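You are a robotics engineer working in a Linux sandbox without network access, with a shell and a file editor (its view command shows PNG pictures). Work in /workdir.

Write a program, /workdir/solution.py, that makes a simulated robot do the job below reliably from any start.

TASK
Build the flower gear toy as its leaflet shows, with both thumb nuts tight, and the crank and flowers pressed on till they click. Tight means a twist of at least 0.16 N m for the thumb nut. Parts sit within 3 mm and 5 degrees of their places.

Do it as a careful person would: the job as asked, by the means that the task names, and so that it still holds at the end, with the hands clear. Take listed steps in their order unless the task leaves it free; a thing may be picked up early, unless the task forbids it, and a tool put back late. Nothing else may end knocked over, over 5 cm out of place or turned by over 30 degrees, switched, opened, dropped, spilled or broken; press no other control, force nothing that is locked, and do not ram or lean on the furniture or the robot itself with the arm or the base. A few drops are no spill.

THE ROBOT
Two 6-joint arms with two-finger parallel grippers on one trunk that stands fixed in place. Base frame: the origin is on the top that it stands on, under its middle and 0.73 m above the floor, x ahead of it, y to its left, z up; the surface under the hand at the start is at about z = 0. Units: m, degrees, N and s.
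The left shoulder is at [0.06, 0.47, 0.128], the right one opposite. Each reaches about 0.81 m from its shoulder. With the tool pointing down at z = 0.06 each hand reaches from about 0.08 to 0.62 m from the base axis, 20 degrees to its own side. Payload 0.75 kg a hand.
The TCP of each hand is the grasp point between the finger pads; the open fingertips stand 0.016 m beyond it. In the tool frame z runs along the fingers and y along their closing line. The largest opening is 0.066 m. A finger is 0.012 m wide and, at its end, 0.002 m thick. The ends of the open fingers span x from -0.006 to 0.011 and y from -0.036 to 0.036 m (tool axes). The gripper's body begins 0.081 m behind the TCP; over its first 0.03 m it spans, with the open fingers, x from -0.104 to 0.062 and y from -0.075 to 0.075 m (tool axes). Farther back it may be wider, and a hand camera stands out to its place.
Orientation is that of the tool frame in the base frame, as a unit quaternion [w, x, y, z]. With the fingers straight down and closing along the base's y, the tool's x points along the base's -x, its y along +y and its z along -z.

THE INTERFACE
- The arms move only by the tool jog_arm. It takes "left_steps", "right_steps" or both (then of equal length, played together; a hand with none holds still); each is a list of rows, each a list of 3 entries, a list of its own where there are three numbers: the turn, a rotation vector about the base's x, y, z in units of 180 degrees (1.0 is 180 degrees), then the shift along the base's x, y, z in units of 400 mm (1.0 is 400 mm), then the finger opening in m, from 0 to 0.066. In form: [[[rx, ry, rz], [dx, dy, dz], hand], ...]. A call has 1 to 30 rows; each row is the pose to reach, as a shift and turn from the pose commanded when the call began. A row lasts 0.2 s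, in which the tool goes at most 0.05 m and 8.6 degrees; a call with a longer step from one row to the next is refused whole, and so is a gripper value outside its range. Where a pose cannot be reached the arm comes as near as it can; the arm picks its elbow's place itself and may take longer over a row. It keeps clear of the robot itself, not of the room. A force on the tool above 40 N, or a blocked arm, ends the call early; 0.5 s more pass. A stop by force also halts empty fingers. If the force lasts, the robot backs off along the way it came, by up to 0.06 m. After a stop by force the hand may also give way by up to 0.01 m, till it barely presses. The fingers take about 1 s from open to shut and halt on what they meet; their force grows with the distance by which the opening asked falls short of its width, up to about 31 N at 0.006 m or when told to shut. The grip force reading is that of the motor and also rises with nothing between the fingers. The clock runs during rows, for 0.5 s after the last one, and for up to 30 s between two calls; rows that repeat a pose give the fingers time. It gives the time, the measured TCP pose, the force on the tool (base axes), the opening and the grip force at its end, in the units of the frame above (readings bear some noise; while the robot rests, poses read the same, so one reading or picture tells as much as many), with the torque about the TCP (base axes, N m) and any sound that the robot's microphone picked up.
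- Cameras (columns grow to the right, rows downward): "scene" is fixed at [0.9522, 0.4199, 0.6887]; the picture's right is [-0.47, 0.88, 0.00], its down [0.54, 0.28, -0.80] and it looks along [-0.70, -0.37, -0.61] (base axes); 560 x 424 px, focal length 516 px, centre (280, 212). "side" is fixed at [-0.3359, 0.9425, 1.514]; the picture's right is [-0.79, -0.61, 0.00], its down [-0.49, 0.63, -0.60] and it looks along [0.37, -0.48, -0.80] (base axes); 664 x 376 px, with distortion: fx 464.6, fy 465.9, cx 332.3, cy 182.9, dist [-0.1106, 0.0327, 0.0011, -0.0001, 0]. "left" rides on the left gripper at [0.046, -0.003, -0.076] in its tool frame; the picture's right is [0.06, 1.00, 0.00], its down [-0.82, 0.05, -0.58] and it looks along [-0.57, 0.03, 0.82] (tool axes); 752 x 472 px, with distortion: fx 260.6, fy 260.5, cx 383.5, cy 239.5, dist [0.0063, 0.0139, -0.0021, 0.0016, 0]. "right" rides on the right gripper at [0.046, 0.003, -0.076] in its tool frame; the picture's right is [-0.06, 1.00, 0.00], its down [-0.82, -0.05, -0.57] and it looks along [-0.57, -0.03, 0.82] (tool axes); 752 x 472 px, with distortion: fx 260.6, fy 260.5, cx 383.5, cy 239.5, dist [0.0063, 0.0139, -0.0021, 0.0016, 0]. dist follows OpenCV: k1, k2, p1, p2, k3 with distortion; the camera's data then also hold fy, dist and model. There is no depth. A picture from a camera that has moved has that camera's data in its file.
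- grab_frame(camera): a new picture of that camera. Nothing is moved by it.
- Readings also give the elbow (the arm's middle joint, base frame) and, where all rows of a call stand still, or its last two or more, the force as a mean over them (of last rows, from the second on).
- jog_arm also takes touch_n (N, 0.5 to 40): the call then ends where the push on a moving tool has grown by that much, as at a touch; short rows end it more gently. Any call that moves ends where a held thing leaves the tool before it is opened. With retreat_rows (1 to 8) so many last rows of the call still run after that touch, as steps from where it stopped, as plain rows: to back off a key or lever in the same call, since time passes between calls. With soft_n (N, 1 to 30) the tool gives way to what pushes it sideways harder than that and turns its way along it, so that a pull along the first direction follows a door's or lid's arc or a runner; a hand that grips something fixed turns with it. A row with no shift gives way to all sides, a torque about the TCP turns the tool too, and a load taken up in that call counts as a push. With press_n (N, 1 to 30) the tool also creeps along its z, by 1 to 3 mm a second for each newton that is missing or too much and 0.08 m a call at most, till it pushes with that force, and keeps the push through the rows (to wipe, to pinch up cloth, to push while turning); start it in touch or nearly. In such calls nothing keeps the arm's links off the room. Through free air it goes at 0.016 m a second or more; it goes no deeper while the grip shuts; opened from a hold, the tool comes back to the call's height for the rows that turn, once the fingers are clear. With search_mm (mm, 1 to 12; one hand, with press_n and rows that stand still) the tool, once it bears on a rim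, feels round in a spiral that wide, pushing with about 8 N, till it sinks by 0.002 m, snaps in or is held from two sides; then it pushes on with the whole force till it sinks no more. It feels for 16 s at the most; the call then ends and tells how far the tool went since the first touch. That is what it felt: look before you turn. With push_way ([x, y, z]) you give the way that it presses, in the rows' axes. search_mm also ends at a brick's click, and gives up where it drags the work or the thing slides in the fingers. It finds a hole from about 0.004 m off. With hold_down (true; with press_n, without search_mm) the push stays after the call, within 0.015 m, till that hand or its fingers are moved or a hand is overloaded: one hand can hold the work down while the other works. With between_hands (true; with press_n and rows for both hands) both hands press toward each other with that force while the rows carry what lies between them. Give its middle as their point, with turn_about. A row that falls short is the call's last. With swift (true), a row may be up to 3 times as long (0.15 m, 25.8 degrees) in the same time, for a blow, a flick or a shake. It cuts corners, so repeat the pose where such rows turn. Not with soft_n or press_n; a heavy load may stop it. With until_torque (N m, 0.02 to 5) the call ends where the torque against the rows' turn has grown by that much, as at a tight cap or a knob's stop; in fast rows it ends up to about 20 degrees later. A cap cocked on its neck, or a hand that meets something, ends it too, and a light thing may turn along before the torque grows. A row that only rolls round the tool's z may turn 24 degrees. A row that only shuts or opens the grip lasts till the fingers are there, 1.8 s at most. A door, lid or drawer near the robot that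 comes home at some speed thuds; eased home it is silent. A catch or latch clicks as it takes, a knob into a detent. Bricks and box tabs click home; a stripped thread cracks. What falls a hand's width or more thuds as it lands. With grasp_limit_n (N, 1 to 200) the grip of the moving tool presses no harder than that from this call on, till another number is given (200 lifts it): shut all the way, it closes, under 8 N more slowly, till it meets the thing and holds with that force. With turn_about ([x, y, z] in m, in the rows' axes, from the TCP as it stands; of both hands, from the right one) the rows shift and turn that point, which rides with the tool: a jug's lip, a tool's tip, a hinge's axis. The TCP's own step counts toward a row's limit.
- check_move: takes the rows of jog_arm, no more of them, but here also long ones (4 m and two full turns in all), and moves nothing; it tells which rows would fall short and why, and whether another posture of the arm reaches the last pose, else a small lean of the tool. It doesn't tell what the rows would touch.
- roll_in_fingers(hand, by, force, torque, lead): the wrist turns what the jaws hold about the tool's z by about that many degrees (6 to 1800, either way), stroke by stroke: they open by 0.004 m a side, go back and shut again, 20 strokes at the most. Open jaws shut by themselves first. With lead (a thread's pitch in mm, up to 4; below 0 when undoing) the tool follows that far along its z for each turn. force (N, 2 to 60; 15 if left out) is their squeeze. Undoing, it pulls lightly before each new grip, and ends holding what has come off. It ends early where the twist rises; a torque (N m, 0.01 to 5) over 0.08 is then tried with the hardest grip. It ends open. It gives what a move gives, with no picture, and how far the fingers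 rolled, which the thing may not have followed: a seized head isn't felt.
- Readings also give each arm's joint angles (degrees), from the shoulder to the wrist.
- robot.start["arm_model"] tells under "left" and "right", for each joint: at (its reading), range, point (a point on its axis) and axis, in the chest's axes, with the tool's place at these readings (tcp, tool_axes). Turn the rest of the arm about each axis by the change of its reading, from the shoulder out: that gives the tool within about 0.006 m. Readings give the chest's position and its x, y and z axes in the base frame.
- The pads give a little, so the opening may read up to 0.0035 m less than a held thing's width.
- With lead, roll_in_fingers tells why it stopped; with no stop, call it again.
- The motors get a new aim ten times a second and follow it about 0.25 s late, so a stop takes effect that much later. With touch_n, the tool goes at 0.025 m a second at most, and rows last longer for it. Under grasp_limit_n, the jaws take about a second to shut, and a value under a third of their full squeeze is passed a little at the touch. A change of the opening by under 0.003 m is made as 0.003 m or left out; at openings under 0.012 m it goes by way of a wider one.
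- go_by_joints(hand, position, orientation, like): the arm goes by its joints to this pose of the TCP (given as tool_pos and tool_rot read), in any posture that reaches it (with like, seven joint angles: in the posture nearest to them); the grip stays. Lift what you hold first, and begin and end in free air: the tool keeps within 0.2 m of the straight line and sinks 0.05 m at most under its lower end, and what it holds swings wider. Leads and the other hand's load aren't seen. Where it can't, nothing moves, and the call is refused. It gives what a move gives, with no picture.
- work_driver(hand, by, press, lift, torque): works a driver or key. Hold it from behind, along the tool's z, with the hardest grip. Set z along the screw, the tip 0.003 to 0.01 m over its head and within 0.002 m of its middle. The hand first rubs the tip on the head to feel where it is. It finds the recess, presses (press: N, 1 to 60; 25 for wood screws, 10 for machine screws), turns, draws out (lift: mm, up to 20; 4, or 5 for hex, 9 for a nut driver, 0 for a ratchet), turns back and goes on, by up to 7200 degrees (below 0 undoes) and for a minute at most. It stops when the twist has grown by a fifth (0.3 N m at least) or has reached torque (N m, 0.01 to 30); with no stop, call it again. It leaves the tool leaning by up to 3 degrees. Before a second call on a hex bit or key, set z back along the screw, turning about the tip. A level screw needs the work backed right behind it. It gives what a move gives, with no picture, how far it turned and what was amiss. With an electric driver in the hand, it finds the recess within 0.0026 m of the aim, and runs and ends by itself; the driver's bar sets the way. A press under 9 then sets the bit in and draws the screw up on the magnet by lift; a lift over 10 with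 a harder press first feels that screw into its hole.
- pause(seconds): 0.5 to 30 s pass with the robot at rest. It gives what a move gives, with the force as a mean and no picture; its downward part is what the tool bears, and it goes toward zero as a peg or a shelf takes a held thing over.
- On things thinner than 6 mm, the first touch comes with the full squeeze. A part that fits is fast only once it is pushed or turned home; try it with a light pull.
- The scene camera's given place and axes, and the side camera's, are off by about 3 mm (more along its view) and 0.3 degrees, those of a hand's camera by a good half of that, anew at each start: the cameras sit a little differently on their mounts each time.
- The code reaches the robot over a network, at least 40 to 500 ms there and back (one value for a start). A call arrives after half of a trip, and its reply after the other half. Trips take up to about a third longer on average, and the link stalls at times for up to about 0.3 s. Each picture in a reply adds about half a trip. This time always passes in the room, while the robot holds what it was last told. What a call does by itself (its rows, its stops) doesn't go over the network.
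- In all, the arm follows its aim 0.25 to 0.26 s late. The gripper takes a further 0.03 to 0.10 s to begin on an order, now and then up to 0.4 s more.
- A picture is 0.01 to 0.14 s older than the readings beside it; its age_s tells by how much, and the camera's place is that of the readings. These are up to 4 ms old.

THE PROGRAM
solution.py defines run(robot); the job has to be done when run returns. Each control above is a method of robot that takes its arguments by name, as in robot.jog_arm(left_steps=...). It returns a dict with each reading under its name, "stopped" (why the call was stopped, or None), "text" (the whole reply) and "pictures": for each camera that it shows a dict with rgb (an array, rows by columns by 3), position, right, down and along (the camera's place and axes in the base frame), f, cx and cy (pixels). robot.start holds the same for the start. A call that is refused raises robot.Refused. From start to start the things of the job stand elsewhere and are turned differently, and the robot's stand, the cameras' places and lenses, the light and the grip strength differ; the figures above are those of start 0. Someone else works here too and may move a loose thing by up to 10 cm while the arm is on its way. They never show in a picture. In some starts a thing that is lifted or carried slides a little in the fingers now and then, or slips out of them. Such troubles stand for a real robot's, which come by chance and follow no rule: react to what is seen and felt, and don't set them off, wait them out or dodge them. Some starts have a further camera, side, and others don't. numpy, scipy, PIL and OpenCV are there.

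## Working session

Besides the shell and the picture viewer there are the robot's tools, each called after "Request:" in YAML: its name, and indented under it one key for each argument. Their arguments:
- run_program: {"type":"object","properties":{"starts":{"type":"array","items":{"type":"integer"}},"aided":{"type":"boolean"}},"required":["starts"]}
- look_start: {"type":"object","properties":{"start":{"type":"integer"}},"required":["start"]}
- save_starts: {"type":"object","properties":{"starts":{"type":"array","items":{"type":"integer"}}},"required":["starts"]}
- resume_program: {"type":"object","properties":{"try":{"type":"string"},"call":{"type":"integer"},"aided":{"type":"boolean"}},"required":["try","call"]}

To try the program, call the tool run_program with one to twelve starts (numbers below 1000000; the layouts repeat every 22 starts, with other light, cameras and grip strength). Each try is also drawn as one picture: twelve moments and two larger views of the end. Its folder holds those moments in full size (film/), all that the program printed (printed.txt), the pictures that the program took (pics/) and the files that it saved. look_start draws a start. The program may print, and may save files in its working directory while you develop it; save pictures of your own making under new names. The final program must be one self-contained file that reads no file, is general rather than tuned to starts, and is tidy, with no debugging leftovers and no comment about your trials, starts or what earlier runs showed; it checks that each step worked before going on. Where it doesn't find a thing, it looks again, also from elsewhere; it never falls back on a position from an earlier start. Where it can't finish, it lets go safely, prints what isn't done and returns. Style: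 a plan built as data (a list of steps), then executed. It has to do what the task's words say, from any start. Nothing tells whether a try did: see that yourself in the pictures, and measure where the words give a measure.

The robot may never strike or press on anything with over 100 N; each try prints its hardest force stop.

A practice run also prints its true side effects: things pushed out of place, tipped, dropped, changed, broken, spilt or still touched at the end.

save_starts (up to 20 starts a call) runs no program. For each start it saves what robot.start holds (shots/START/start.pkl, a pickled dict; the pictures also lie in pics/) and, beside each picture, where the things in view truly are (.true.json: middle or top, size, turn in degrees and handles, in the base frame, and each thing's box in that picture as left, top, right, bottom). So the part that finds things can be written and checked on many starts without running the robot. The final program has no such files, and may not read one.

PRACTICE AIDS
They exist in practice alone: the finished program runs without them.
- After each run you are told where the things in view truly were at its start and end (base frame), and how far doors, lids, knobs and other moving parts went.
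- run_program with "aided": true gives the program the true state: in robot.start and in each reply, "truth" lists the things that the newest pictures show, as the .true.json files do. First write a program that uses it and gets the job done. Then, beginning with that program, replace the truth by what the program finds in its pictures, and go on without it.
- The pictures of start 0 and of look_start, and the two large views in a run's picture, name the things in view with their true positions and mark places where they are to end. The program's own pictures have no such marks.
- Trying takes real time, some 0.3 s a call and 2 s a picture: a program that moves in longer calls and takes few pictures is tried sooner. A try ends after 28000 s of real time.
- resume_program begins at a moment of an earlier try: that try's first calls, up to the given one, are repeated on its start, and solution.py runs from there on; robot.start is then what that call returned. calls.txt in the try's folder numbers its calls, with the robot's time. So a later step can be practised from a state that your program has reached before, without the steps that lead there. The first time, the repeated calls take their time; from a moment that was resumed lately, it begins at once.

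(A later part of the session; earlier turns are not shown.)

```bash
cd /workdir; cat src/a_geom.py src/b_kin.py
```

```text
from collections import namedtuple

import cv2
import numpy as np
from scipy.spatial.transform import Rotation

DEG = np.pi / 180
X, Y, Z = np.eye(3)


# ---------------------------------------------------------------- geometry

def unit(v):
    return v / np.maximum(np.linalg.norm(v, axis=-1, keepdims=True), 1e-12)


def length(v):
    return float(np.linalg.norm(v))


def angle_between(a, b):
    return float(np.arccos(np.clip(unit(a) @ unit(b), -1, 1)))


def wrapped(angle, period=2 * np.pi):
    return (angle + period / 2) % period - period / 2


def heading(angle):
    return np.array([np.cos(angle), np.sin(angle), 0.0])


def turn(vector):
    return cv2.Rodrigues(np.asarray(vector, float))[0]


def turn_vector(matrix):
    return Rotation.from_matrix(matrix).as_rotvec()


def turn_onto(a, b):
    """The smallest turn that takes direction a onto direction b."""
    axis = np.cross(a, b)
    if length(axis) < 1e-9:
        axis = np.cross(a, X if abs(a[0]) < 0.9 else Y)
    return turn(unit(axis) * angle_between(a, b))


def pose(place=(0, 0, 0), axes=np.eye(3)):
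    result = np.eye(4)
    result[:3, :3], result[:3, 3] = axes, place
    return result


def flat_pose(x, y, yaw, z=0.0):
    return pose((x, y, z), turn(Z * yaw))


def inverse(frame):
    return pose(-frame[:3, 3] @ frame[:3, :3], frame[:3, :3].T)


def placed(frame, points):
    return np.asarray(points, float) @ frame[:3, :3].T + frame[:3, 3]


def shifted(frame, shift):
    return pose(frame[:3, 3] + shift, frame[:3, :3])


def nudged(frame, twist):
    """The frame after a shift and a turn about its own origin, both in outer axes."""
    return pose(frame[:3, 3] + twist[:3], turn(twist[3:]) @ frame[:3, :3])


def twist_between(start, end):
    return np.r_[end[:3, 3] - start[:3, 3], turn_vector(end[:3, :3] @ start[:3, :3].T)]


def cross_matrix(v):
    return np.array([[0, -v[2], v[1]], [v[2], 0, -v[0]], [-v[1], v[0], 0]])


def yaw_of(frame):
    return float(np.arctan2(frame[1, 0], frame[0, 0]))


def circle(radius, centre=(0, 0), corners=32, start=0.0):
    angles = start + np.arange(corners) * 2 * np.pi / corners
    return np.c_[np.cos(angles), np.sin(angles)] * radius + centre


def oblong(long, wide, centre=(0, 0)):
    return np.array([[-1, -1], [1, -1], [1, 1], [-1, 1]]) * [long / 2, wide / 2] + centre


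def lifted(outline, z):
    return np.c_[outline, np.full(len(outline), float(z))]


def along_outline(outline, step):
    """Evenly spaced points of a closed outline, their directions and their sides' numbers."""
    sides = np.roll(outline, -1, 0) - outline
    ends = np.cumsum(np.linalg.norm(sides, axis=1))
    count = max(int(ends[-1] / step), 10)
    at = (np.arange(count) + 0.5) * ends[-1] / count
    side = np.searchsorted(ends, at)
    ways = unit(sides)[side]
    return outline[side] + sides[side] - ways * (ends[side] - at)[:, None], ways, side


Prism = namedtuple("Prism", "outline bottom top tapers white", defaults=((1.0, 1.0), False))


class Shape:
    """A solid of convex prisms along z, with the rims of its holes (outline, z, facing)."""

    def __init__(self, prisms, rims=(), step=1.0):
        self.corners, self.white = [], [prism.white for prism in prisms]
        planes, self.first, points, ways, faces = [], [], [], [], []
        for outline, bottom, top, tapers, _ in prisms:
            first, sides, centre = len(planes), len(outline), outline.mean(0)
            low, high = (lifted(centre + (outline - centre) * taper, z) for taper, z in zip(tapers, (bottom, top)))
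            self.corners.append(np.r_[low, high])
            self.first.append(first)
            outward = unit(np.cross(np.roll(low, -1, 0) - low, high - low))
            planes += list(np.c_[outward, (outward * low).sum(1)]) + [[0, 0, -1, -bottom], [0, 0, 1, top]]
            for ring, cap, sense in ((low, sides, -1), (high, sides + 1, 1)):
                at, way, side = along_outline(ring[:, :2], step)
                points.append(lifted(at, ring[0, 2]))
                ways.append(lifted(way, 0) * sense)
                faces.append(np.c_[np.full(len(side), cap), side] + first)
            count = max(int((top - bottom) / step), 1)
            for share in (np.arange(count) + 0.5) / count:
                points.append(low + share * (high - low))
                ways.append(unit(high - low))
                faces.append(np.c_[np.roll(np.arange(sides), 1), np.arange(sides)] + first)
        self.planes, self.points = np.array(planes, float), np.concatenate(self.corners)
        self.low, self.high = self.points.min(0), self.points.max(0)
        self.middle = (self.low + self.high) / 2
        self.radius = np.linalg.norm(self.points - self.middle, axis=1).max()
        points, ways, faces = map(np.concatenate, (points, ways, faces))
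        beside = self.planes[faces[:, 1], :3] + self.planes[faces[:, 0], :3] * np.where(ways[:, 2:] == 0, -1, 1)
        bare = self.depths(points + 0.02 * beside) < 0
        self.edge_points, self.edge_ways, self.edge_faces = points[bare], ways[bare], faces[bare]
        self.rims = [(lifted(at, z), lifted(way, 0) * -facing, facing)
                     for outline, z, facing in rims for at, way, _ in [along_outline(outline, step)]]

    def depths(self, points):
        """How deep each point lies in the solid; below zero outside it."""
        heights = points @ self.planes[:, :3].T - self.planes[:, 3]
        return -np.maximum.reduceat(heights, self.first, axis=1).min(1)

    def first_hit(self, eye, points):
        """Where the rays from the eye enter the solid: 1 at the point, infinity for a miss."""
        slope = (points - eye) @ self.planes[:, :3].T
        slope[np.abs(slope) < 1e-9] = 1e-9
        at = (self.planes[:, 3] - self.planes[:, :3] @ eye) / slope
        enter = np.maximum.reduceat(np.where(slope < 0, at, -np.inf), self.first, axis=1)
        leave = np.minimum.reduceat(np.where(slope > 0, at, np.inf), self.first, axis=1)
        return np.where((enter < leave) & (leave > 0), enter, np.inf).min(1)

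    def edges(self, eye):
        """The edge points seen from the eye, their directions, and which of them bound the silhouette."""
        facing = (self.planes[:, :3] @ eye > self.planes[:, 3])[self.edge_faces]
        upright = self.edge_ways[:, 2] != 0
        keep = np.where(upright, facing[:, 0] != facing[:, 1], facing.any(1))
        points = [self.edge_points[keep]]
        ways = [(self.edge_ways * np.where(facing[:, 0], 1, -1)[:, None])[keep]]
        for at, way, side in self.rims:
            if (eye[2] - at[0, 2]) * side > 0:
                points.append(at)
                ways.append(way)
        points, ways = np.concatenate(points), np.concatenate(ways)
        distance = np.linalg.norm(points - eye, axis=1)
        hit = self.first_hit(eye, points + 0.05 * unit(np.cross(points - eye, ways)))
        seen = hit > 1 - 0.6 / distance
        return points[seen], ways[seen], np.isinf(hit[seen])
from a_geom import *


# ---------------------------------------------------------------- the arms' build

SIDE = {"left": 1, "right": -1}
SHOULDER = np.array([60.0, 470.0, 128.0])
UPPER_ARM, FOREARM, HAND = np.array([60.0, 0.0, 300.0]), 300.0, 199.7
JOINT_RANGE = np.array([[-170, -98, 12, -165, 14, -168], [170, 67, 165, 165, 121, 168]]) * DEG
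USUAL_LOAD = np.array([0.0, 7.0, 4.0, 0.0, 0.0, 0.0])


def shoulder_of(hand):
    return SHOULDER * [1, SIDE[hand], 1]


def forward(hand, joints):
    """The tool's pose at these joint angles, with a point on each joint's axis and the axes."""
    roll = -SIDE[hand] * Z
    place, axes, points, lines = shoulder_of(hand), np.eye(3), [], []
    links = ((roll, 0 * Z), (Y, UPPER_ARM), (Y, FOREARM * Z), (roll, 0 * Z), (Y, 0 * Z), (roll, HAND * Z))
    for angle, (line, link) in zip(joints, links):
        points.append(place)
        lines.append(axes @ line)
        axes = axes @ turn(line * angle)
        place = place + axes @ link
    return pose(place, axes), np.array(points), np.array(lines)


def jacobian(place, points, lines):
    return np.r_[np.cross(lines, place - points).T, lines.T]


def backward(hand, tool, roll_near=0.0):
    """The joint angles for a pose of the tool (elbow up, wrist unflipped), or None out of reach."""
    wrist = tool[:3, 3] - HAND * tool[:3, 2] - shoulder_of(hand)
    upper, span = length(UPPER_ARM), length(wrist)
    if not 150 < span < upper + FOREARM - 1:
        return None
    kink = np.arctan2(UPPER_ARM[0], UPPER_ARM[2])
    bend = np.arccos((span ** 2 - upper ** 2 - FOREARM ** 2) / (2 * upper * FOREARM))
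    lean = np.arctan2(length(wrist[:2]), wrist[2]) - np.arctan2(FOREARM * np.sin(bend), upper + FOREARM * np.cos(bend))
    waist = np.arctan2(wrist[1], wrist[0])
    rest = (turn(Z * waist) @ turn(Y * (lean + bend))).T @ tool[:3, :3]
    sense = -SIDE[hand]
    roll = roll_near + wrapped(sense * np.arctan2(rest[2, 1], -rest[2, 0]) - roll_near)
    return np.array([sense * waist, lean - kink, bend + kink, sense * np.arctan2(rest[1, 2], rest[0, 2]),
                     np.arccos(np.clip(rest[2, 2], -1, 1)), roll])


def in_range(joints):
    return joints is not None and bool(((joints > JOINT_RANGE[0]) & (joints < JOINT_RANGE[1])).all())


def gravity_load(tool, points, lines):
    """The torque of the arm's weight on each joint, in N m."""
    masses = ((0.6 * points[2] + 0.4 * points[1], 0.8, 1), (0.5 * (points[2] + points[4]), 0.8, 2),
              (0.55 * points[4] + 0.45 * tool[:3, 3], 1.0, 5))
    return sum(0.0098 * mass * (np.cross(centre - points, -Z) * lines).sum(1) * (np.arange(6) <= last)
               for centre, mass, last in masses)


def hanging(yaw, pitch=0.0):
    """Tool axes with the fingers down and the camera looking along yaw; pitch leans the fingers that way."""
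    return turn(Z * yaw) @ turn(-Y * pitch) @ np.diag([-1.0, 1.0, -1.0])


# Sections of a finger in the tool's axes: z, x from and to, y from and to (beyond half the opening).
FINGER = np.array([[15.0, -1.6, 8.4, 0.0, 0.9], [-30.0, -18.0, 18.0, 4.5, 21.0], [-50.0, -25.5, 29.5, 6.0, 27.0],
                   [-72.0, -25.5, 29.5, 6.0, 27.0]])
FINGER_EDGES = np.array([[[8.35, 0.85, 15.0], [15.25, 16.53, -20.0]], [[-14.35, 3.51, -20.0], [-1.59, -0.06, 15.0]],
                         [[-0.5, 0.0, 14.9], [6.5, 0.0, 14.9]]])
CAMERA_SEAT = {"left": pose((46.2, -2.5, -77.3), turn(np.array([-28.05, -26.4, 83.62]) * DEG)),
               "right": pose((46.5, 3.0, -77.3), turn(np.array([-26.81, -28.51, 90.25]) * DEG))}


def on_fingers(points, width):
    """Points of one finger, for both fingers at this opening."""
    return [(points + Y * width / 2) * [1, side, 1] for side in (1, -1)]


def finger_hulls(width):
    rings = [np.array([[x, y, z] for x in (x0, x1) for y in (y0, y1)]) for z, x0, x1, y0, y1 in FINGER]
    return [hull for low, high in zip(rings, rings[1:]) for hull in on_fingers(np.r_[low, high], width)]


def finger_edges(width):
    shares = np.linspace(0.05, 0.95, 14)[:, None]
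    points = np.concatenate([start + shares * (end - start) for start, end in FINGER_EDGES])
    ways = np.repeat(unit(FINGER_EDGES[:, 1] - FINGER_EDGES[:, 0]), len(shares), 0)
    return np.concatenate(on_fingers(points, width)), np.r_[-ways, ways * [1, -1, 1]]


def skin(start, end, spacing):
    """Points over the faces of a tapering box between two sections (z, x from, x to, y from, y to)."""
    start, end = np.array(start, float), np.array(end, float)
    rings = [start + share * (end - start) for share in np.linspace(0, 1, int(abs(end[0] - start[0]) / spacing) + 2)]
    return np.concatenate([lifted(np.r_[outline, along_outline(outline, spacing)[0]], z) for z, x0, x1, y0, y1 in rings
                           for outline in [oblong(x1 - x0, y1 - y0, ((x0 + x1) / 2, (y0 + y1) / 2))]])


FINGER_SKIN = np.concatenate([skin(a, b, spacing) for a, b, spacing in zip(FINGER, FINGER[1:], (3.5, 7, 11))])
BODY_SKIN = np.concatenate([skin((near, *box), (far, *box), 16) for near, far, box in (
    (-73, -102, (-27, 31, -78, 78)), (-70, -112, (31, 62, -24, 24)), (-90, -150, (-106, -27, -32, 32)), (-102, -230, (-38, 38, -42, 42)))])


def hand_points(width):
    return np.concatenate(on_fingers(FINGER_SKIN, width) + [BODY_SKIN])
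```

```bash
cd /workdir; cat src/c_things.py src/d_sight.py
```

```text
from b_kin import *


# ---------------------------------------------------------------- the things' sizes (mm)

BASE_SIZE, BASE_TOP, AXLE_LINE = (320.0, 116.0), 24.0, 12.0
HOLES = {"green": -94.2, "red": -42.6, "yellow": 6.0, "blue": 51.6, "pink": 94.2}
POSTS = {"left": -140.0, "right": 140.0}
SLOT = oblong(60.6, 4.8, (0, -44))
BOARD_SIZE, BOARD_TOP = (240.0, 220.0), 17.0
STRIP_SIZE, STRIP_THICK, REST_TOP = (310.0, 30.0), 7.0, 14.0
STRIP_HOLES = [circle(7.75, (u, 0)) for u in HOLES.values()] + [circle(4.5, (u, 0)) for u in POSTS.values()]
TEETH = {"green": 14, "red": 20, "yellow": 12, "blue": 18, "pink": 10}
AXLE_LENGTH, AXLE_STORE = 34.0, [(u, -85.0, 5.0) for u in (-80.0, -40.0, 0.0, 40.0, 80.0)]
PEGS, SIGN_STORE = [(-75, 0), (0, 0), (-75, 75), (0, 75), (70, 75)], (60.0, -75.0, 5.0)
POST_TOP, STUD_TOP = 37.0, 54.5
LEAFLET_SIZE, LEAFLET_LEAN = (420.0, 297.0), 26 * DEG


def round_bar(radius, bottom, top, centre=(0, 0), corners=32, **more):
    return Prism(circle(radius, centre, corners), bottom, top, **more)


def block(long, wide, bottom, top, centre=(0, 0)):
    return Prism(oblong(long, wide, centre), bottom, top)


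def gear_shape(teeth):
    pitch = 1.5 * teeth
    flank = np.array([[pitch - 4.2, 1.8], [pitch - 0.2, 2.0], [pitch + 2.5, 0.85]])
    tooth = np.r_[flank * [1, -1], flank[::-1]]
    return Shape([round_bar(pitch - 3.75, 0, 10), round_bar(7, 10, 23.2), round_bar(7, 23.2, 25.6, tapers=(1, 0.66)),
                  round_bar(3.2, 25.6, 33), round_bar(3.2, 33, 34, tapers=(1, 0.76))]
                 + [Prism(tooth @ turn(Z * k * 2 * np.pi / teeth)[:2, :2].T, 0, 10) for k in range(teeth)],
                 [(circle(3.2), 0, -1)])


def bulk(*prisms):
    """A plain stand-in for a thing, to keep clear of."""
    return Shape(prisms, step=20)


Kind = namedtuple("Kind", "shape bulk folds")
GEARS = {colour: Kind(gear_shape(teeth), bulk(round_bar(1.5 * teeth + 2.5, 0, 10, corners=16), round_bar(7, 10, 25, corners=12),
                                              round_bar(3.2, 25, 34, corners=8)), teeth) for colour, teeth in TEETH.items()}
FLOWER = Kind(Shape([round_bar(7.4, 0, 9.5), round_bar(9, 9.5, 18.7, corners=6), round_bar(6.4, 18.7, 22, tapers=(1, 0.78), white=True)]
                    + [round_bar(6, 9.5, 18.7, centre, 20) for centre in circle(10.7, corners=6)], [(circle(3.4), 0, -1)]),
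              bulk(round_bar(7.4, 0, 9.5, corners=12), round_bar(16.7, 9.5, 18.7, corners=12), round_bar(6, 18.7, 22, corners=8)), 6)
CRANK_PRISMS = [round_bar(7.5, 0, 9), round_bar(9.5, 9, 18), block(21.1, 9.6, 11, 18, (10.55, 0)),
                round_bar(5.5, 18, 36, (16.4, 0), white=True)]
CRANK = Kind(Shape(CRANK_PRISMS, [(circle(3.4), 0, -1)]), bulk(*CRANK_PRISMS), 1)
NUT_PRISMS = [round_bar(7, 0, 3), round_bar(14, 3, 13, corners=12)]
NUT = Kind(Shape(NUT_PRISMS, [(circle(4), 0, -1), (circle(4), 13, 1)]), bulk(*NUT_PRISMS), 12)
AXLE = Kind(Shape([round_bar(3, 0, 0.6, tapers=(0.8, 1)), round_bar(3, 0.6, 33.4), round_bar(3, 33.4, 34, tapers=(1, 0.8))], step=0.7),
            bulk(round_bar(3, 0, 34, corners=8)), 1)
SIGN = Kind(Shape([block(60, 4, 0, 42)]), bulk(block(60, 4, 0, 42)), 2)
STRIP = Kind(Shape([block(*STRIP_SIZE, 0, STRIP_THICK)], [(hole, STRIP_THICK, 1) for hole in STRIP_HOLES], step=2),
             bulk(block(*STRIP_SIZE, 0, STRIP_THICK)), 2)
SCENERY = {
    "base": bulk(block(*BASE_SIZE, 0, BASE_TOP), *[round_bar(radius, BASE_TOP, top, (u, AXLE_LINE), 12) for u in POSTS.values()
                                                   for radius, top in ((9, POST_TOP), (4, STUD_TOP))]),
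    "gear board": bulk(block(*BOARD_SIZE, 0, BOARD_TOP)),
    "flower board": bulk(block(*BOARD_SIZE, 0, BOARD_TOP), *[round_bar(2.8, BOARD_TOP, 24, peg, 8) for peg in PEGS]),
    "strip": bulk(block(*STRIP_SIZE, REST_TOP, REST_TOP + STRIP_THICK)),
}
REST = bulk(block(248, 50, 0, 3), *[block(12, 50, 3, REST_TOP, (u, 0)) for u in (-118, 118)])
LEAFLET = bulk(block(LEAFLET_SIZE[0], 60, 0, LEAFLET_SIZE[1], (0, 30)))
from c_things import *


# ---------------------------------------------------------------- pictures

def reported_pose(picture):
    axes = np.column_stack([picture["right"], picture["down"], picture["along"]])
    return pose(np.array(picture["position"]) * 1000, Rotation.from_matrix(axes).as_matrix())


class View:
    """A hand camera's picture, freed of distortion, with the camera's pose."""

    def __init__(self, hand, picture, joints, width):
        self.hand, self.joints, self.width = hand, joints, width
        self.focal = np.array([picture["f"], picture.get("fy", picture["f"])])
        self.centre = np.array([picture["cx"], picture["cy"]])
        lens = np.array([[self.focal[0], 0, self.centre[0]], [0, self.focal[1], self.centre[1]], [0, 0, 1]])
        self.size = np.array(picture["rgb"].shape[1::-1])
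        maps = cv2.initUndistortRectifyMap(lens, np.array(picture.get("dist", [0.0] * 5)), None, lens,
                                           tuple(self.size), cv2.CV_32FC1)
        self.rgb = cv2.remap(picture["rgb"], *maps, cv2.INTER_CUBIC)
        inside = cv2.remap(np.ones(self.rgb.shape[:2], np.uint8), *maps, cv2.INTER_NEAREST)
        self.blind = 1 - cv2.erode(inside, np.ones((5, 5)), borderValue=0)
        self.smooth = cv2.GaussianBlur(self.rgb.astype(np.float32), (0, 0), 0.6)
        self.pose, self.masks = reported_pose(picture), {}

    @property
    def eye(self):
        return self.pose[:3, 3]

    def ahead(self, points):
        return (points - self.eye) @ self.pose[:3, :3]

    def pixels(self, points):
        local = self.ahead(points)
        return local[..., :2] / np.maximum(local[..., 2:], 1.0) * self.focal + self.centre

    def rays(self, pixels):
        flat = (np.asarray(pixels, float) - self.centre) / self.focal
        return unit(np.concatenate([flat, np.ones_like(flat[..., :1])], -1) @ self.pose[:3, :3].T)

    def on_level(self, pixels, z):
        rays = self.rays(pixels)
        return self.eye + rays * ((z - self.eye[2]) / np.minimum(rays[..., 2:], -1e-3))

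    def shows(self, points, blind=None):
        at = self.pixels(np.atleast_2d(points))[None]
        return sampled(self.blind if blind is None else blind, at, cv2.INTER_NEAREST, 1)[0] == 0

    def paint(self, mask, corners, value=1, origin=(0, 0)):
        """Fills the outline of a convex body, given by its corners."""
        corners = corners[self.ahead(corners)[:, 2] > 8]
        if len(corners) > 2:
            at = np.round(np.clip(self.pixels(corners) - origin, -5000, 5000) * 16).astype(np.int32)
            cv2.fillConvexPoly(mask, cv2.convexHull(at), value, shift=4)


def sampled(image, pixels, method=cv2.INTER_LINEAR, outside=0):
    pixels = np.clip(pixels, -1e4, 1e4).astype(np.float32)
    return cv2.remap(image, pixels[..., 0], pixels[..., 1], method, borderValue=outside)


class Edges:
    """Model edge points matched to the steps that a picture shows across them.

    A one-channel image has to fall outward; in a colour image any step counts."""

    def __init__(self, view, image, points, ways, reach, least=4.0, blind=None):
        blind = view.blind if blind is None else blind
        self.view = view
        self.open = view.shows(points, blind) if len(points) else np.zeros(0, bool)
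        self.found = self.open.copy()
        self.pixels, self.normals = np.zeros((2, len(points), 2))
        self.offsets, self.strength = np.zeros((2, len(points)))
        if not self.open.any():
            return
        at = view.pixels(points[self.open])
        tangents = unit(view.pixels(points[self.open] + 0.01 * ways[self.open]) - at)
        normals = np.c_[-tangents[:, 1], tangents[:, 0]]
        steps = np.arange(-np.ceil(reach) - 1, np.ceil(reach) + 1.1, 0.5)
        lines = at[:, None] + steps[:, None] * normals[:, None]
        profile = sum(sampled(image, lines + side * tangents[:, None]) for side in (-0.8, 0, 0.8)) / 3
        fall = profile[:, :-2] - profile[:, 2:]
        fall = np.linalg.norm(fall, axis=2) if fall.ndim == 3 else fall
        fall[sampled(blind, lines[:, 1:-1], cv2.INTER_NEAREST, 1) > 0] = np.nan
        before, here, after = fall[:, :-2], fall[:, 1:-1], fall[:, 2:]
        peaks = (here >= before) & (here >= after) & (here > least)
        best = np.argmax(np.where(peaks, here * np.exp(-0.5 * (steps[2:-2] / reach) ** 2), 0), 1)
        rows = np.arange(len(at))
        before, here, after = (np.nan_to_num(a[rows, best]) for a in (before, here, after))
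        offsets = steps[best + 2] + 0.25 * (before - after) / np.minimum(before - 2 * here + after, -1e-6)
        self.found[self.open] = peaks[rows, best]
        self.offsets[self.open], self.strength[self.open] = offsets, here
        self.pixels[self.open], self.normals[self.open] = at + offsets[:, None] * normals, normals

    def share(self, within=1.0):
        return float((self.found & (np.abs(self.offsets) < within)).sum() / max(self.open.sum(), 1))

    def misfit(self, points):
        """For the matched points: the gaps to the picture's edges, and how a shift of each closes them."""
        points, normals = points[self.found], self.normals[self.found] * self.view.focal
        local = self.view.ahead(points)
        gaps = ((self.pixels[self.found] - self.view.pixels(points)) * self.normals[self.found]).sum(1)
        slope = np.c_[normals, -(normals * local[:, :2]).sum(1) / local[:, 2]] / local[:, 2:]
        return gaps, slope @ self.view.pose[:3, :3].T, points


def twist_slope(slope, points, about):
    return np.c_[slope, np.cross(points - about, slope)]


def robust_weights(gaps, scale):
    return 1 / (1 + (gaps / scale) ** 2) ** 2 / scale ** 2


def shrinking(reach, last=2.0):
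    reaches = [last, last]
    while reaches[0] < reach:
        reaches.insert(0, reaches[0] * 1.7)
    return reaches
```

```bash
cd /workdir; cat src/e_survey.py src/f_arm.py
```

```text
from d_sight import *


# ---------------------------------------------------------------- where the hands and the fixtures truly are

class Fixture:
    """A flat thing on the table whose edges tell a camera where it is."""

    def __init__(self, size, foot, top, colour, holes=()):
        self.size, self.top, self.colour = size, top, np.float32(colour)
        outlines = [(oblong(*size), 4.0, 1)] + [(hole, 1.5, -1) for hole in holes]
        parts = [(lifted(at, top), lifted(way, 0) * sense, np.full(len(at), (top - foot) * (sense > 0)))
                 for outline, step, sense in outlines for at, way, _ in [along_outline(outline, step)]]
        self.points, self.ways, self.drops = (np.concatenate(column) for column in zip(*parts))

    def edges(self, view, frame):
        """Edge points with their directions and numbers. A side face in view shows at its top or at its foot."""
        points, ways = placed(frame, self.points), self.ways @ frame[:3, :3].T
        feet = points - self.drops[:, None] * Z
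        faced = (self.drops > 0) & ((np.cross(ways, Z) * (view.eye - points)).sum(1) > 0)
        along = unit(view.pixels(points + 0.1 * ways) - view.pixels(points))
        apart = np.abs((along[:, ::-1] * [-1, 1] * (view.pixels(feet) - view.pixels(points))).sum(1))
        tops, both = np.flatnonzero(~faced | (apart > 4) | (apart < 0.5)), np.flatnonzero(faced & (apart > 4))
        numbers = np.r_[tops, both]
        return np.r_[self.points[tops], self.points[both] - self.drops[both, None] * Z], self.ways[numbers], numbers


WARM, PALE = (1, 0, -0.7), (0, 0.3, 0.7)
FIXTURES = {
    "base": Fixture(BASE_SIZE, 0, BASE_TOP, WARM, [SLOT] + [circle(3.1, (u, AXLE_LINE)) for u in HOLES.values()]),
    "gear board": Fixture(BOARD_SIZE, 0, BOARD_TOP, WARM),
    "flower board": Fixture(BOARD_SIZE, 0, BOARD_TOP, WARM),
    "strip": Fixture(STRIP_SIZE, REST_TOP, REST_TOP + STRIP_THICK, PALE, STRIP_HOLES),
}
OFFSET, FLEX, STAND, LOCAL, MOUNT = slice(0, 6), slice(6, 12), slice(12, 15), slice(15, 21), slice(21, 27)
ARM_SPREAD = np.r_[[2.5 * DEG] * 6, [0.15 * DEG] * 6, [1.5] * 3, [0.3] * 3, [0.07 * DEG] * 3, [2.0] * 3, [0.2 * DEG] * 3]


class Survey:
    """One Kalman filter for each arm's errors, its camera's seat, and the fixtures' places."""

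    def __init__(self):
        self.slots, self.known = {}, set()
        spreads = []
        for name in list(SIDE) + list(FIXTURES):
            spread = ARM_SPREAD if name in SIDE else [30.0, 30.0, 0.2]
            self.slots[name] = np.arange(len(spread)) + len(spreads)
            spreads += list(spread)
        self.state, self.cover = np.zeros(len(spreads)), np.diag(np.square(spreads))
        self.last_seen_from = {hand: 0 * Z for hand in SIDE}

    def frame(self, name):
        return flat_pose(*self.state[self.slots[name]])

    def doubt(self, name, shift, yaw):
        slot = self.slots[name]
        self.cover[slot, slot] += np.square([shift, shift, yaw])

    def put(self, name, x, y, yaw):
        slot = self.slots[name]
        self.state[slot] = x, y, yaw
        self.cover[slot, :] = self.cover[:, slot] = 0
        self.doubt(name, 20.0, 0.1)
        self.known.add(name)

    def _bend(self, hand, joints):
        errors = self.state[self.slots[hand]]
        return errors[OFFSET] + errors[FLEX] * (gravity_load(*forward(hand, joints)) - USUAL_LOAD)

    def _local(self, hand):
        return nudged(np.eye(4), self.state[self.slots[hand]][LOCAL])

    def mount(self, hand):
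        return nudged(CAMERA_SEAT[hand], self.state[self.slots[hand]][MOUNT])

    def tool(self, hand, joints):
        """The tool's true pose at these readings."""
        tool = forward(hand, joints + self._bend(hand, joints))[0]
        return shifted(tool, self.state[self.slots[hand]][STAND]) @ self._local(hand)

    def joints_for(self, hand, tool, roll_near=0.0):
        """The readings at which the tool truly has this pose, or None out of reach."""
        tool = shifted(tool @ inverse(self._local(hand)), -self.state[self.slots[hand]][STAND])
        true = backward(hand, tool, roll_near)
        if true is None:
            return None
        return true - self._bend(hand, true - self.state[self.slots[hand]][OFFSET])

    def _camera_slope(self, view):
        """How the camera shifts and turns with each entry of the state."""
        tool = self.tool(view.hand, view.joints)
        view.pose = tool @ self.mount(view.hand)
        _, points, lines = forward(view.hand, view.joints + self._bend(view.hand, view.joints))
        joints = jacobian(view.eye, points, lines)
        own = np.kron(np.eye(2), tool[:3, :3])
        local = own.copy()
        local[:3, 3:] = -cross_matrix(view.eye - tool[:3, 3]) @ tool[:3, :3]
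        slope = np.zeros((6, len(self.state)))
        load = gravity_load(*forward(view.hand, view.joints)) - USUAL_LOAD
        slope[:, self.slots[view.hand]] = np.c_[joints, joints * load, np.eye(6)[:, :3], local, own]
        return slope

    def _fixture_slope(self, name, slope, points, view, camera):
        rows = -twist_slope(slope, points, view.eye) @ camera
        rows[:, self.slots[name]] += twist_slope(slope, points, self.frame(name)[:3, 3])[:, [0, 1, 5]]
        return rows

    def advance(self, view, strain=1.0):
        """The local error fades with the way gone since the last picture."""
        tool = forward(view.hand, view.joints)[0]
        marker = tool[:3, 3] + 100 * tool[:3, 0]
        keep = 0.9 * np.exp(-length(marker - self.last_seen_from[view.hand]) / 80)
        self.last_seen_from[view.hand] = marker
        slot = self.slots[view.hand][LOCAL]
        self.state[slot] *= keep
        self.cover[slot, :] *= keep
        self.cover[:, slot] *= keep
        self.cover[slot, slot] += ARM_SPREAD[LOCAL] ** 2 * (strain ** 2 - keep ** 2)
        view.pose = self.tool(view.hand, view.joints) @ self.mount(view.hand)

    def hide_fingers(self, view):
        fingers, tool = np.zeros_like(view.blind), view.pose @ inverse(self.mount(view.hand))
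        for hull in finger_hulls(view.width):
            view.paint(fingers, placed(tool, hull))
        fingers[int(0.8 * len(fingers)):] = 1
        view.blind |= cv2.dilate(fingers, np.ones((5, 5)))

    def seat_camera(self, view):
        """Fits the fingers' edges, which tells how the camera sits on the hand. Gives the share that fits."""
        points, ways = finger_edges(view.width)
        image, slot = -16 * np.sqrt(np.maximum(view.smooth.max(2), 1)), self.slots[view.hand][MOUNT]
        before, prior = self.state.copy(), np.linalg.inv(self.cover)
        for reach in shrinking(25):
            view.pose = self.mount(view.hand)
            edges = Edges(view, image, points, ways, reach)
            for _ in range(3):
                gaps, slope, at = edges.misfit(points)
                rows = np.zeros((len(gaps), len(before)))
                rows[:, slot] = -twist_slope(slope, at, view.eye)
                weighted = rows.T * robust_weights(gaps, reach / 2.5)
                information = prior + weighted @ rows
                self.state += np.linalg.solve(information, weighted @ gaps + prior @ (before - self.state))
                view.pose = self.mount(view.hand)
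        if edges.share() > 0.6:
            self.cover = np.linalg.inv(information)
        else:
            self.state = before
        return edges.share()

    def _match(self, view, name, reach, blind):
        frame, fixture = self.frame(name), FIXTURES[name]
        points, ways, numbers = fixture.edges(view, frame)
        edges = Edges(view, view.smooth @ fixture.colour, placed(frame, points), ways @ frame[:3, :3].T, reach, blind=blind)
        return edges, points, numbers

    def _reach(self, view, name, blind):
        """How far from the model its edges may lie in the picture; None if too little of it is in view."""
        edges, points, _ = self._match(view, name, 2, blind)
        if edges.open.sum() < 20:
            return None
        edges.found = edges.open
        _, slope, points = edges.misfit(placed(self.frame(name), points))
        rows = self._fixture_slope(name, slope, points, view, self._camera_slope(view))
        return float(np.clip(3 * np.sqrt(np.percentile(((rows @ self.cover) * rows).sum(1), 75)), 3, 30))

    def _share(self, view, name, blind):
        edges, _, numbers = self._match(view, name, 2, blind)
        return len(set(numbers[edges.found & (np.abs(edges.offsets) < 1)])) / max(len(set(numbers[edges.open])), 1)

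    def locate(self, view, names, blind=None):
        """Fits the fixtures' edges in a picture. Tells for each one in view whether it did fit."""
        reaches = {name: reach for name in names for reach in [self._reach(view, name, blind)] if reach}
        if not reaches:
            return {}
        before, prior = self.state.copy(), np.linalg.inv(self.cover)
        for reach in shrinking(max(reaches.values())):
            matches = {name: self._match(view, name, reach, blind) for name in reaches}
            for _ in range(3):
                camera = self._camera_slope(view)
                information, pull = prior.copy(), prior @ (before - self.state)
                for name, (edges, points, _) in matches.items():
                    gaps, slope, points = edges.misfit(placed(self.frame(name), points))
                    rows = self._fixture_slope(name, slope, points, view, camera)
                    weighted = rows.T * robust_weights(gaps, reach / 2.5) * np.minimum(edges.strength[edges.found] / 12, 1)
                    information += weighted @ rows
                    pull += weighted @ gaps
                self.state += np.linalg.solve(information, pull)
            self._camera_slope(view)
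        shares = {name: self._share(view, name, blind) for name in reaches}
        view.surprise, view.shares = float((self.state - before) @ prior @ (self.state - before)), shares
        worst = min(shares, key=shares.get)
        if shares[worst] > 0.5:
            self.cover = np.linalg.inv(information)
            return dict.fromkeys(shares, True)
        self.state = before
        self._camera_slope(view)
        return {worst: False, **self.locate(view, set(reaches) - {worst}, blind)}

    def search(self, view, name, near, span=(70, 70), yaws=np.arange(-104, -75, 2) * DEG):
        """Finds a fixture's oblong in a picture by its colour, and takes that as its place."""
        fixture, cell, rim = FIXTURES[name], 2.0, 8.0
        image, seen = view.smooth @ fixture.colour, (view.blind == 0).astype(np.float32)
        inner = tuple(int(side / cell) | 1 for side in fixture.size)
        bands = [tuple(side + int(grow * rim / cell) for side in inner) for grow in (-2, 0, 2)]
        extent = [np.arange(-half, half + 1, cell) for half in np.array(fixture.size) / 2 + max(span) + rim]
        grid = np.stack([*np.meshgrid(*extent), np.full((len(extent[1]), len(extent[0])), fixture.top)], -1)
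        best = (-np.inf, None)
        for yaw in yaws:
            points = placed(flat_pose(*near, yaw), grid)
            at = view.pixels(points)
            weight = sampled(seen, at)
            sums = [cv2.boxFilter(np.dstack([sampled(image, at) * weight, weight]), -1, band, normalize=False,
                                  borderType=cv2.BORDER_CONSTANT) for band in bands]
            inside, outside = sums[1] - sums[0], sums[2] - sums[1]
            score = inside[..., 0] / (inside[..., 1] + 50) - outside[..., 0] / (outside[..., 1] + 1)
            score[(np.abs(points[..., :2] - near) > span).any(-1)] = -np.inf
            index = np.unravel_index(np.argmax(score), score.shape)
            best = max(best, (score[index], (*points[index][:2], yaw)), key=lambda entry: entry[0])
        self.put(name, *best[1])
from e_survey import *


# ---------------------------------------------------------------- moving an arm

SAG = np.array([0, -0.15, -0.09, 0, -0.8, 0]) * DEG
STICK, STICK_BY_LOAD = np.array([[0.1, 0.17, 0.42, 0.15, 0.2, 0.2], [0, 0.08, 0, 0, 0, 0]]) * DEG
OPEN = 66.0


def read_pose(reply, hand):
    w, x, y, z = reply[hand + "_tool_rot"]
    return pose(np.array(reply[hand + "_tool_pos"]) * 1000, Rotation.from_quat([x, y, z, w]).as_matrix())


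def read_joints(reply, hand):
    """The joint angles, sharpened by the tool's reading."""
    joints = np.delete(reply[hand + "_joint angles"], 2) * DEG
    tool, points, lines = forward(hand, joints)
    trust = 1 / np.r_[[0.08] * 3, [0.04 * DEG] * 3, [0.035 * DEG] * 6]
    rows = np.r_[jacobian(tool[:3, 3], points, lines), np.eye(6)] * trust[:, None]
    return joints + np.linalg.lstsq(rows, np.r_[twist_between(tool, read_pose(reply, hand)), np.zeros(6)] * trust,
                                    rcond=None)[0]


def sag(hand, joints):
    return SAG * gravity_load(*forward(hand, joints))


def sticking(hand, joints):
    return STICK + STICK_BY_LOAD * np.abs(gravity_load(*forward(hand, joints)))


class Arm:
    """One arm. It keeps track of its aim, which leads the soft joints by their sag and their sticking."""

    def __init__(self, robot, hand, survey):
        self.robot, self.hand, self.survey = robot, hand, survey
        self.grip = OPEN
        self.take(robot.start)
        self.aim = self.joints.copy()
        self.seats = []

    def take(self, reply):
        self.reply = reply
        self.joints = read_joints(reply, self.hand)
        self.width = reply[self.hand + "_width"] * 1000

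    @property
    def tool(self):
        return self.survey.tool(self.hand, self.joints)

    def joints_for(self, tool):
        return self.survey.joints_for(self.hand, tool)

    def send(self, aims, grip=None, **options):
        """Plays aims (joint angles), one a row. Gives why it was stopped, or None."""
        self.grip = self.grip if grip is None else float(np.clip(grip, 0, OPEN))
        aims = [row for last, aim in zip([self.aim] + aims, aims) for row in joint_path(self.hand, last, aim, 48.0, 8.3)]
        for first in range(0, len(aims), 30):
            start, part = forward(self.hand, self.aim)[0], aims[first:first + 30]
            twists = [twist_between(start, forward(self.hand, aim)[0]) for aim in part]
            rows = [[list(twist[3:] / np.pi), list(twist[:3] / 400), self.grip / 1000] for twist in twists]
            self.take(self.robot.jog_arm(**{self.hand + "_steps": rows}, **options))
            self.aim = part[-1]
            if self.reply["stopped"]:
                self.aim = self.joints + sag(self.hand, self.joints)
                return self.reply["stopped"]
        return None

    def reset_aim(self):
        """Sets the aim outright, where a call has left it unknown."""
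        self.aim = self.joints + sag(self.hand, self.joints)
        aim = forward(self.hand, self.aim)[0]
        x, y, z, w = Rotation.from_matrix(aim[:3, :3]).as_quat()
        self.take(self.robot.go_by_joints(hand=self.hand, position=list(aim[:3, 3] / 1000), orientation=[w, x, y, z],
                                          like=list(np.insert(self.aim, 2, 0) / DEG)))

    def follow(self, path, grip=None, rest=1, **options):
        """Leads the joints along a path of readings."""
        last, aims = self.joints, []
        lead = self.aim - last - sag(self.hand, last)
        for joints in path:
            most = sticking(self.hand, joints)
            lead, last = np.clip(lead + 3 * (joints - last), -most, most), joints
            aims.append(joints + sag(self.hand, joints) + lead)
        return self.send(aims + aims[-1:] * rest, grip, **options)

    def look(self):
        picture = self.robot.grab_frame(camera=self.hand)["pictures"][self.hand]
        camera, seat = reported_pose(picture), CAMERA_SEAT[self.hand]
        self.seats.append(twist_between(seat, inverse(read_pose(self.reply, self.hand)) @ camera))
        self.joints = backward(self.hand, camera @ inverse(nudged(seat, np.mean(self.seats, 0))), self.joints[5])
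        return View(self.hand, picture, self.joints, self.width)


def joint_path(hand, start, end, stride=40.0, swing=7.0):
    """Steps straight through the joints' space, none too long for a row."""
    count = 1
    while True:
        path = [start + (end - start) * k / count for k in range(count + 1)]
        tools = [forward(hand, joints)[0] for joints in path]
        twists = np.array([twist_between(a, b) for a, b in zip(tools, tools[1:])])
        over = max(np.linalg.norm(twists[:, :3], axis=1).max() / stride, np.linalg.norm(twists[:, 3:], axis=1).max() / (swing * DEG))
        if over <= 1:
            return path[1:]
        count = max(count + 1, int(count * over))
```

```bash
cd /workdir; cat src/g_parts.py src/h_bench.py
```

```text
from f_arm import *
from scipy import ndimage
from scipy.spatial import ConvexHull

# Hue from and to, least saturation.
TINTS = {"red": (-5, 13, 0.42), "pink": (-40, -5, 0.09), "green": (90, 150, 0.18), "blue": (205, 232, 0.3),
         "yellow": (43, 68, 0.22), "brass": (37, 62, 0.58)}


def table_white(view, survey):
    """The colour of the bare table, scaled to a green of one; None if too little of it is in view."""
    grid = np.stack(np.meshgrid(np.arange(120, 440, 8.0), np.arange(-520, 520, 8.0), [0.0]), -1).reshape(-1, 3)
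    hidden = view.blind.copy()
    for name in survey.known:
        view.paint(hidden, placed(survey.frame(name), SCENERY[name].corners[0] * [1.06, 1.25, 1]))
    grid = grid[view.shows(grid, hidden)]
    if len(grid) < 100:
        return None
    colours = sampled(view.rgb, view.pixels(grid)[None])[0] + 1.0
    return np.median(colours / colours[:, 1:2], 0)


def tinted(view, tint, white):
    """The mask of the pixels that have this tint."""
    if tint not in view.masks:
        if "hsv" not in view.masks:
            view.masks["hsv"] = cv2.cvtColor(np.float32(view.smooth / white / 255), cv2.COLOR_RGB2HSV)
        hue, saturation, value = cv2.split(view.masks["hsv"])
        low, high, least = TINTS[tint]
        mask = ((hue - low) % 360 < high - low) & (saturation > least) & (value > 0.16) & (view.blind == 0)
        view.masks[tint] = cv2.morphologyEx(mask.astype(np.uint8), cv2.MORPH_OPEN, np.ones((2, 2)))
    return view.masks[tint]


def part_edges(view, shape, frame, reach, screens=()):
    """Matches the edges of a shape that no screen (shape, frame) hides. Gives the match and the shape's points."""
    points, ways, outer = shape.edges(placed(inverse(frame), view.eye))
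    world = placed(frame, points)
    for other, place in screens:
        if len(world):
            into = inverse(place)
            clear = other.first_hit(placed(into, view.eye), placed(into, world)) > 0.99
            points, ways, outer, world = points[clear], ways[clear], outer[clear], world[clear]
    edges = Edges(view, view.smooth, world, ways @ frame[:3, :3].T, reach, least=5.0)
    edges.outer = outer
    return edges, points


def belief(frame, about, spreads):
    """The information on a frame that may shift and turn by these spreads at another frame, in that one's axes."""
    carry = np.kron(np.eye(2), about[:3, :3].T)
    carry[:3, 3:] = -about[:3, :3].T @ cross_matrix(about[:3, 3] - frame[:3, 3])
    return carry.T @ np.diag(1 / np.square(spreads)) @ carry


def refine(shape, frame, views, reach, screens=(), prior=np.diag([0.01] * 3 + [4.0] * 3), start=None):
    """Fits a shape's edges in the pictures, from a pose near the right one."""
    start = frame if start is None else start
    for reach in shrinking(reach):
        matches = [part_edges(view, shape, frame, reach, screens) for view in views]
        for _ in range(3):
            information, pull = prior.copy(), prior @ twist_between(frame, start)
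            for edges, points in matches:
                gaps, slope, at = edges.misfit(placed(frame, points))
                rows = twist_slope(slope, at, frame[:3, 3])
                weights = np.minimum(edges.strength / 25, 1) * np.where(edges.outer, 1, 0.5)
                weighted = rows.T * robust_weights(gaps, reach / 2.5) * weights[edges.found]
                information += weighted @ rows
                pull += weighted @ gaps
            frame = nudged(frame, np.linalg.solve(information, pull))
    return frame


def agreement(shape, frame, views, screens=()):
    """The share of a shape's edges that the pictures show in their places."""
    matched = total = 0.0
    for view in views:
        edges, _ = part_edges(view, shape, frame, 2, screens)
        weights = np.where(edges.outer, 1, 0.5)
        matched += (weights * edges.found * np.exp(-0.5 * (edges.offsets / 0.6) ** 2) * np.minimum(edges.strength / 15, 1)).sum()
        total += (weights * edges.open).sum()
    return matched / (total + 10)


def coloured_spots(views, tint, white, xs, ys, count=4):
    """Places where the pictures agree on a patch of this tint, the best first."""
    grid = np.stack(np.meshgrid(np.arange(*xs, 4.0), np.arange(*ys, 4.0), [10.0, 20.0, 30.0], indexing="ij"), -1)
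    hits, seen = np.zeros((2,) + grid.shape[:3])
    for view in views:
        at = view.pixels(grid.reshape(len(grid), -1, 3))
        weight = (200 / np.linalg.norm(grid - view.eye, axis=-1)) ** 2
        hits += weight * sampled(tinted(view, tint, white[view.hand]), at, cv2.INTER_NEAREST).reshape(weight.shape)
        seen += weight * (sampled(view.blind, at, cv2.INTER_NEAREST, 1) == 0).reshape(weight.shape)
    votes = ndimage.uniform_filter(hits / (seen + 0.15), (5, 5, 1))
    spots = []
    while len(spots) < count and votes.max() > 0.2:
        spots.append(grid[np.unravel_index(np.argmax(votes), votes.shape)])
        votes[np.linalg.norm((grid - spots[-1])[..., :2], axis=-1) < 26] = 0
    return spots


def tangent_planes(view, mask, spot, radius):
    """Outward normals of planes through the eye that touch the coloured patch at a spot."""
    sight = turn_onto(Z, unit(spot - view.eye))
    near = np.zeros_like(mask)
    view.paint(near, spot + lifted(circle(radius + 10), 0) @ sight.T)
    count, labels = cv2.connectedComponents(mask & near)
    core = np.zeros_like(mask)
    view.paint(core, spot + lifted(circle(0.6 * radius), 0) @ sight.T)
    sizes = np.bincount(labels[core > 0], minlength=count + 1)[1:]
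    if sizes.max() < 15:
        return np.zeros((0, 3))
    patch = np.isin(labels, 1 + np.flatnonzero(sizes > 0.15 * sizes.max()))
    hull = cv2.convexHull(np.argwhere(patch)[:, ::-1].astype(np.int32))[:, 0]
    rays = view.rays(hull) @ sight
    ways = circle(1.0, corners=12)
    reach = rays[:, :2] / rays[:, 2:] @ ways.T
    cut = cv2.dilate(view.blind | (1 - near), np.ones((5, 5)))[hull[:, 1], hull[:, 0]]
    return (unit(np.c_[ways, -reach.max(0)]) @ sight.T)[cut[reach.argmax(0)] == 0]


def attitudes(count, spins):
    """Turns that point z evenly all round, each with these spins about z."""
    heights = np.linspace(1, -1, count)
    azimuths = np.arange(count) * np.pi * (3 - np.sqrt(5))
    return Rotation.from_euler("ZYZ", [(azimuth, np.arccos(height), spin - azimuth)
                                       for azimuth, height in zip(azimuths, heights) for spin in spins]).as_matrix()


def likely_poses(shape, folds, views, masks, spot, count=5):
    """Poses of a shape that fit the outlines of the coloured patch at a spot."""
    planes = [tangent_planes(view, mask, spot, shape.radius) for view, mask in zip(views, masks)]
    normals = np.concatenate(planes)
    if len(normals) < 8:
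        return []
    gaps = np.concatenate([plane @ (view.eye - spot) for plane, view in zip(planes, views)])
    points = np.concatenate([corners for corners, white in zip(shape.corners, shape.white) if not white]) - shape.middle
    points = points[ConvexHull(points).vertices]
    turns = attitudes(240, np.arange(0, 2 * np.pi / folds - 1e-6, 20 * DEG))
    left = gaps - np.concatenate([(normals @ some @ points.T).max(2) for some in np.array_split(turns, 12)])
    weights = np.ones_like(left)
    for _ in range(5):
        weighted = normals.T * weights[:, None]
        shifts = np.linalg.solve(weighted @ normals + 0.01 * np.eye(3), weighted @ left[..., None])[..., 0]
        misses = left - shifts @ normals.T
        weights = 1 / (1 + (misses / np.where(misses < 0, 1.0, 2.0)) ** 2)
    costs = (np.log1p(misses ** 2) * np.where(misses < 0, 0.6, 1)).sum(1)
    poses = []
    while len(poses) < count:
        best = np.argmin(costs)
        poses.append(pose(spot + shifts[best] - turns[best] @ shape.middle, turns[best]))
        alike = turns[:, :, 2] @ turns[best, :, 2] > np.cos(24 * DEG)
        costs[alike & ((turns[:, :, 0] @ turns[best, :, 0] > 0.7) | (folds > 1))] = np.inf
    return poses


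def best_spin(shape, folds, frame, views, screens):
    spins = np.arange(6 if folds > 1 else 1) * 2 * np.pi / folds / 6
    return max((frame @ flat_pose(0, 0, spin) for spin in spins), key=lambda spun: agreement(shape, spun, views, screens))


def recognise(shape, folds, views, masks, spot, screens):
    """The best pose of a shape at a spot, and how well it agrees with the pictures."""
    best = (0.0, None)
    for frame in likely_poses(shape, folds, views, masks, spot):
        frame = refine(shape, best_spin(shape, folds, frame, views[:2], screens), views[:3], 4, screens)
        frame = refine(shape, best_spin(shape, folds, frame, views[:2], screens), views, 3, screens)
        best = max(best, (agreement(shape, frame, views, screens), frame), key=lambda entry: entry[0])
    return best
from g_parts import *


# ---------------------------------------------------------------- what stands on the table

class Part:
    def __init__(self, name, kind, tint=None):
        self.name, self.kind, self.tint = name, kind, tint
        self.frame = None

    @property
    def middle(self):
        return placed(self.frame, self.kind.shape.middle)


class Bench:
    """The fixtures and parts as last seen."""

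    def __init__(self):
        self.survey = Survey()
        self.parts, self.others = {}, {}
        self.whites = {hand: [] for hand in SIDE}

    def white(self, hand):
        return np.median(self.whites[hand] or [np.ones(3)], 0)

    def on_base(self, u, v, z):
        return self.survey.frame("base") @ pose((u, v, z))

    def solids(self, *but):
        return ([(SCENERY[name], self.survey.frame(name)) for name in self.survey.known] + list(self.others.values())
                + [(part.kind.bulk, part.frame) for part in self.parts.values() if part.frame is not None and part not in but])

    def near(self, place, reach, *but):
        return [(shape, frame) for shape, frame in self.solids(*but) if -shape.depths(placed(inverse(frame), [place]))[0] < reach]


def clearance(points, solids, enough=15.0):
    """The least distance of the points from the table and the solids, counted up to enough."""
    least = min(points[:, 2].min(), enough)
    for shape, frame in solids:
        local = placed(inverse(frame), points)
        local = local[((local > shape.low - least) & (local < shape.high + least)).all(1)] if least > 0 else local[:0]
        if len(local):
            least = min(least, -shape.depths(local).max())
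    return float(least)


# ---------------------------------------------------------------- a hand at work

CRUISE = 150.0


class Trouble(Exception):
    """Something that was tried did not work."""


class Hand(Arm):
    def __init__(self, robot, hand, bench):
        super().__init__(robot, hand, bench.survey)
        self.bench = bench
        self.held = self.in_hand = None

    def look(self, strain=1.0):
        """A picture, placed by the fixtures in it."""
        view = super().look()
        self.survey.advance(view, strain)
        self.survey.hide_fingers(view)
        if self.held:
            self.held.frame = self.tool @ self.in_hand
        covered = np.zeros_like(view.blind)
        for part in self.bench.parts.values():
            for corners in part.kind.bulk.corners if part.frame is not None else ():
                view.paint(covered, placed(part.frame, corners))
        view.fits = self.survey.locate(view, sorted(self.survey.known), view.blind | cv2.dilate(covered, np.ones((7, 7))))
        return view

    def line(self, end, step=30.0, start=None):
        """The joints' path along a straight line of the tool, or None where it can't be reached."""
        start = self.tool if start is None else start
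        twist = twist_between(start, end)
        count = int(max(length(twist[:3]) / step, length(twist[3:]) / (6 * DEG))) + 1
        path = [self.joints_for(nudged(start, twist * (k + 1) / count)) for k in range(count)]
        return path if all(map(in_range, path)) else None

    def slide(self, end, step=30.0, grip=None, **options):
        path = self.line(end, step)
        if path is None:
            raise Trouble("a place is out of reach")
        return self.follow(path, grip, **options)

    def overhead(self, tool):
        """The tool's pose at cruising height, drawn in as far as its reach asks."""
        inward = unit((shoulder_of(self.hand) - tool[:3, 3]) * [1, 1, 0])
        for back in range(0, 100, 10):
            above = shifted(tool, max(CRUISE - tool[2, 3], 0) * Z + back * inward)
            if in_range(self.joints_for(shifted(above, -8 * inward))):
                break
        return above

    def body(self, width=None):
        """Points of the hand and of what it holds, in the tool's axes."""
        points = hand_points(self.width if width is None else width)
        return np.r_[points, placed(self.in_hand, self.held.kind.bulk.points)] if self.held else points

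    def route(self, end):
        """The joints' path up, across and down to a pose."""
        first, last = self.overhead(self.tool), self.overhead(end)
        up, down = self.line(first), self.line(end, start=last)
        if up is None or down is None:
            raise Trouble("a place is out of reach")
        above, solids, body = self.joints_for(last), self.bench.solids(self.held), self.body(OPEN)
        home = self.joints_for(pose((240, 280 * SIDE[self.hand], CRUISE + 30), hanging(0)))
        for stops in ([above], [np.r_[up[-1][0], home[1:5], up[-1][5]], np.r_[above[0], home[1:5], above[5]], above]):
            across = [joints for a, b in zip(up[-1:] + stops, stops) for joints in joint_path(self.hand, a, b)]
            if all(clearance(placed(self.survey.tool(self.hand, joints), body), solids) > 10 for joints in across[:-1]):
                break
        return up + across + down

    def travel(self, end, grip=None):
        """Goes to a pose: straight where that is short and free, else over the top of things."""
        twist = twist_between(self.tool, end)
        path = self.line(end) if length(twist[:3]) < 130 and length(twist[3:]) < 50 * DEG else None
        solids, body = self.bench.solids(self.held), self.body(max(self.width, grip or 0))
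        if path is None or any(clearance(placed(self.survey.tool(self.hand, joints), body), solids) < 10
                               for joints in self.line(end, 10.0) or path):
            path = self.route(end)
        if self.follow(path, grip):
            self.reset_aim()
            raise Trouble("the arm was stopped on its way")

    def squeeze(self, grip, **options):
        self.send([self.aim], grip, **options)

    def study_held(self, view, spreads):
        """Measures how the held part sits in the fingers. Tells how well the picture agrees."""
        tool, shape = view.pose @ inverse(self.survey.mount(self.hand)), self.held.kind.shape
        frame = tool @ self.in_hand
        frame = refine(shape, frame, [view], 5, prior=belief(frame, tool @ pose((3.4, 0, 11)), spreads))
        self.in_hand, self.held.frame = inverse(tool) @ frame, frame
        return agreement(shape, frame, [view])
```

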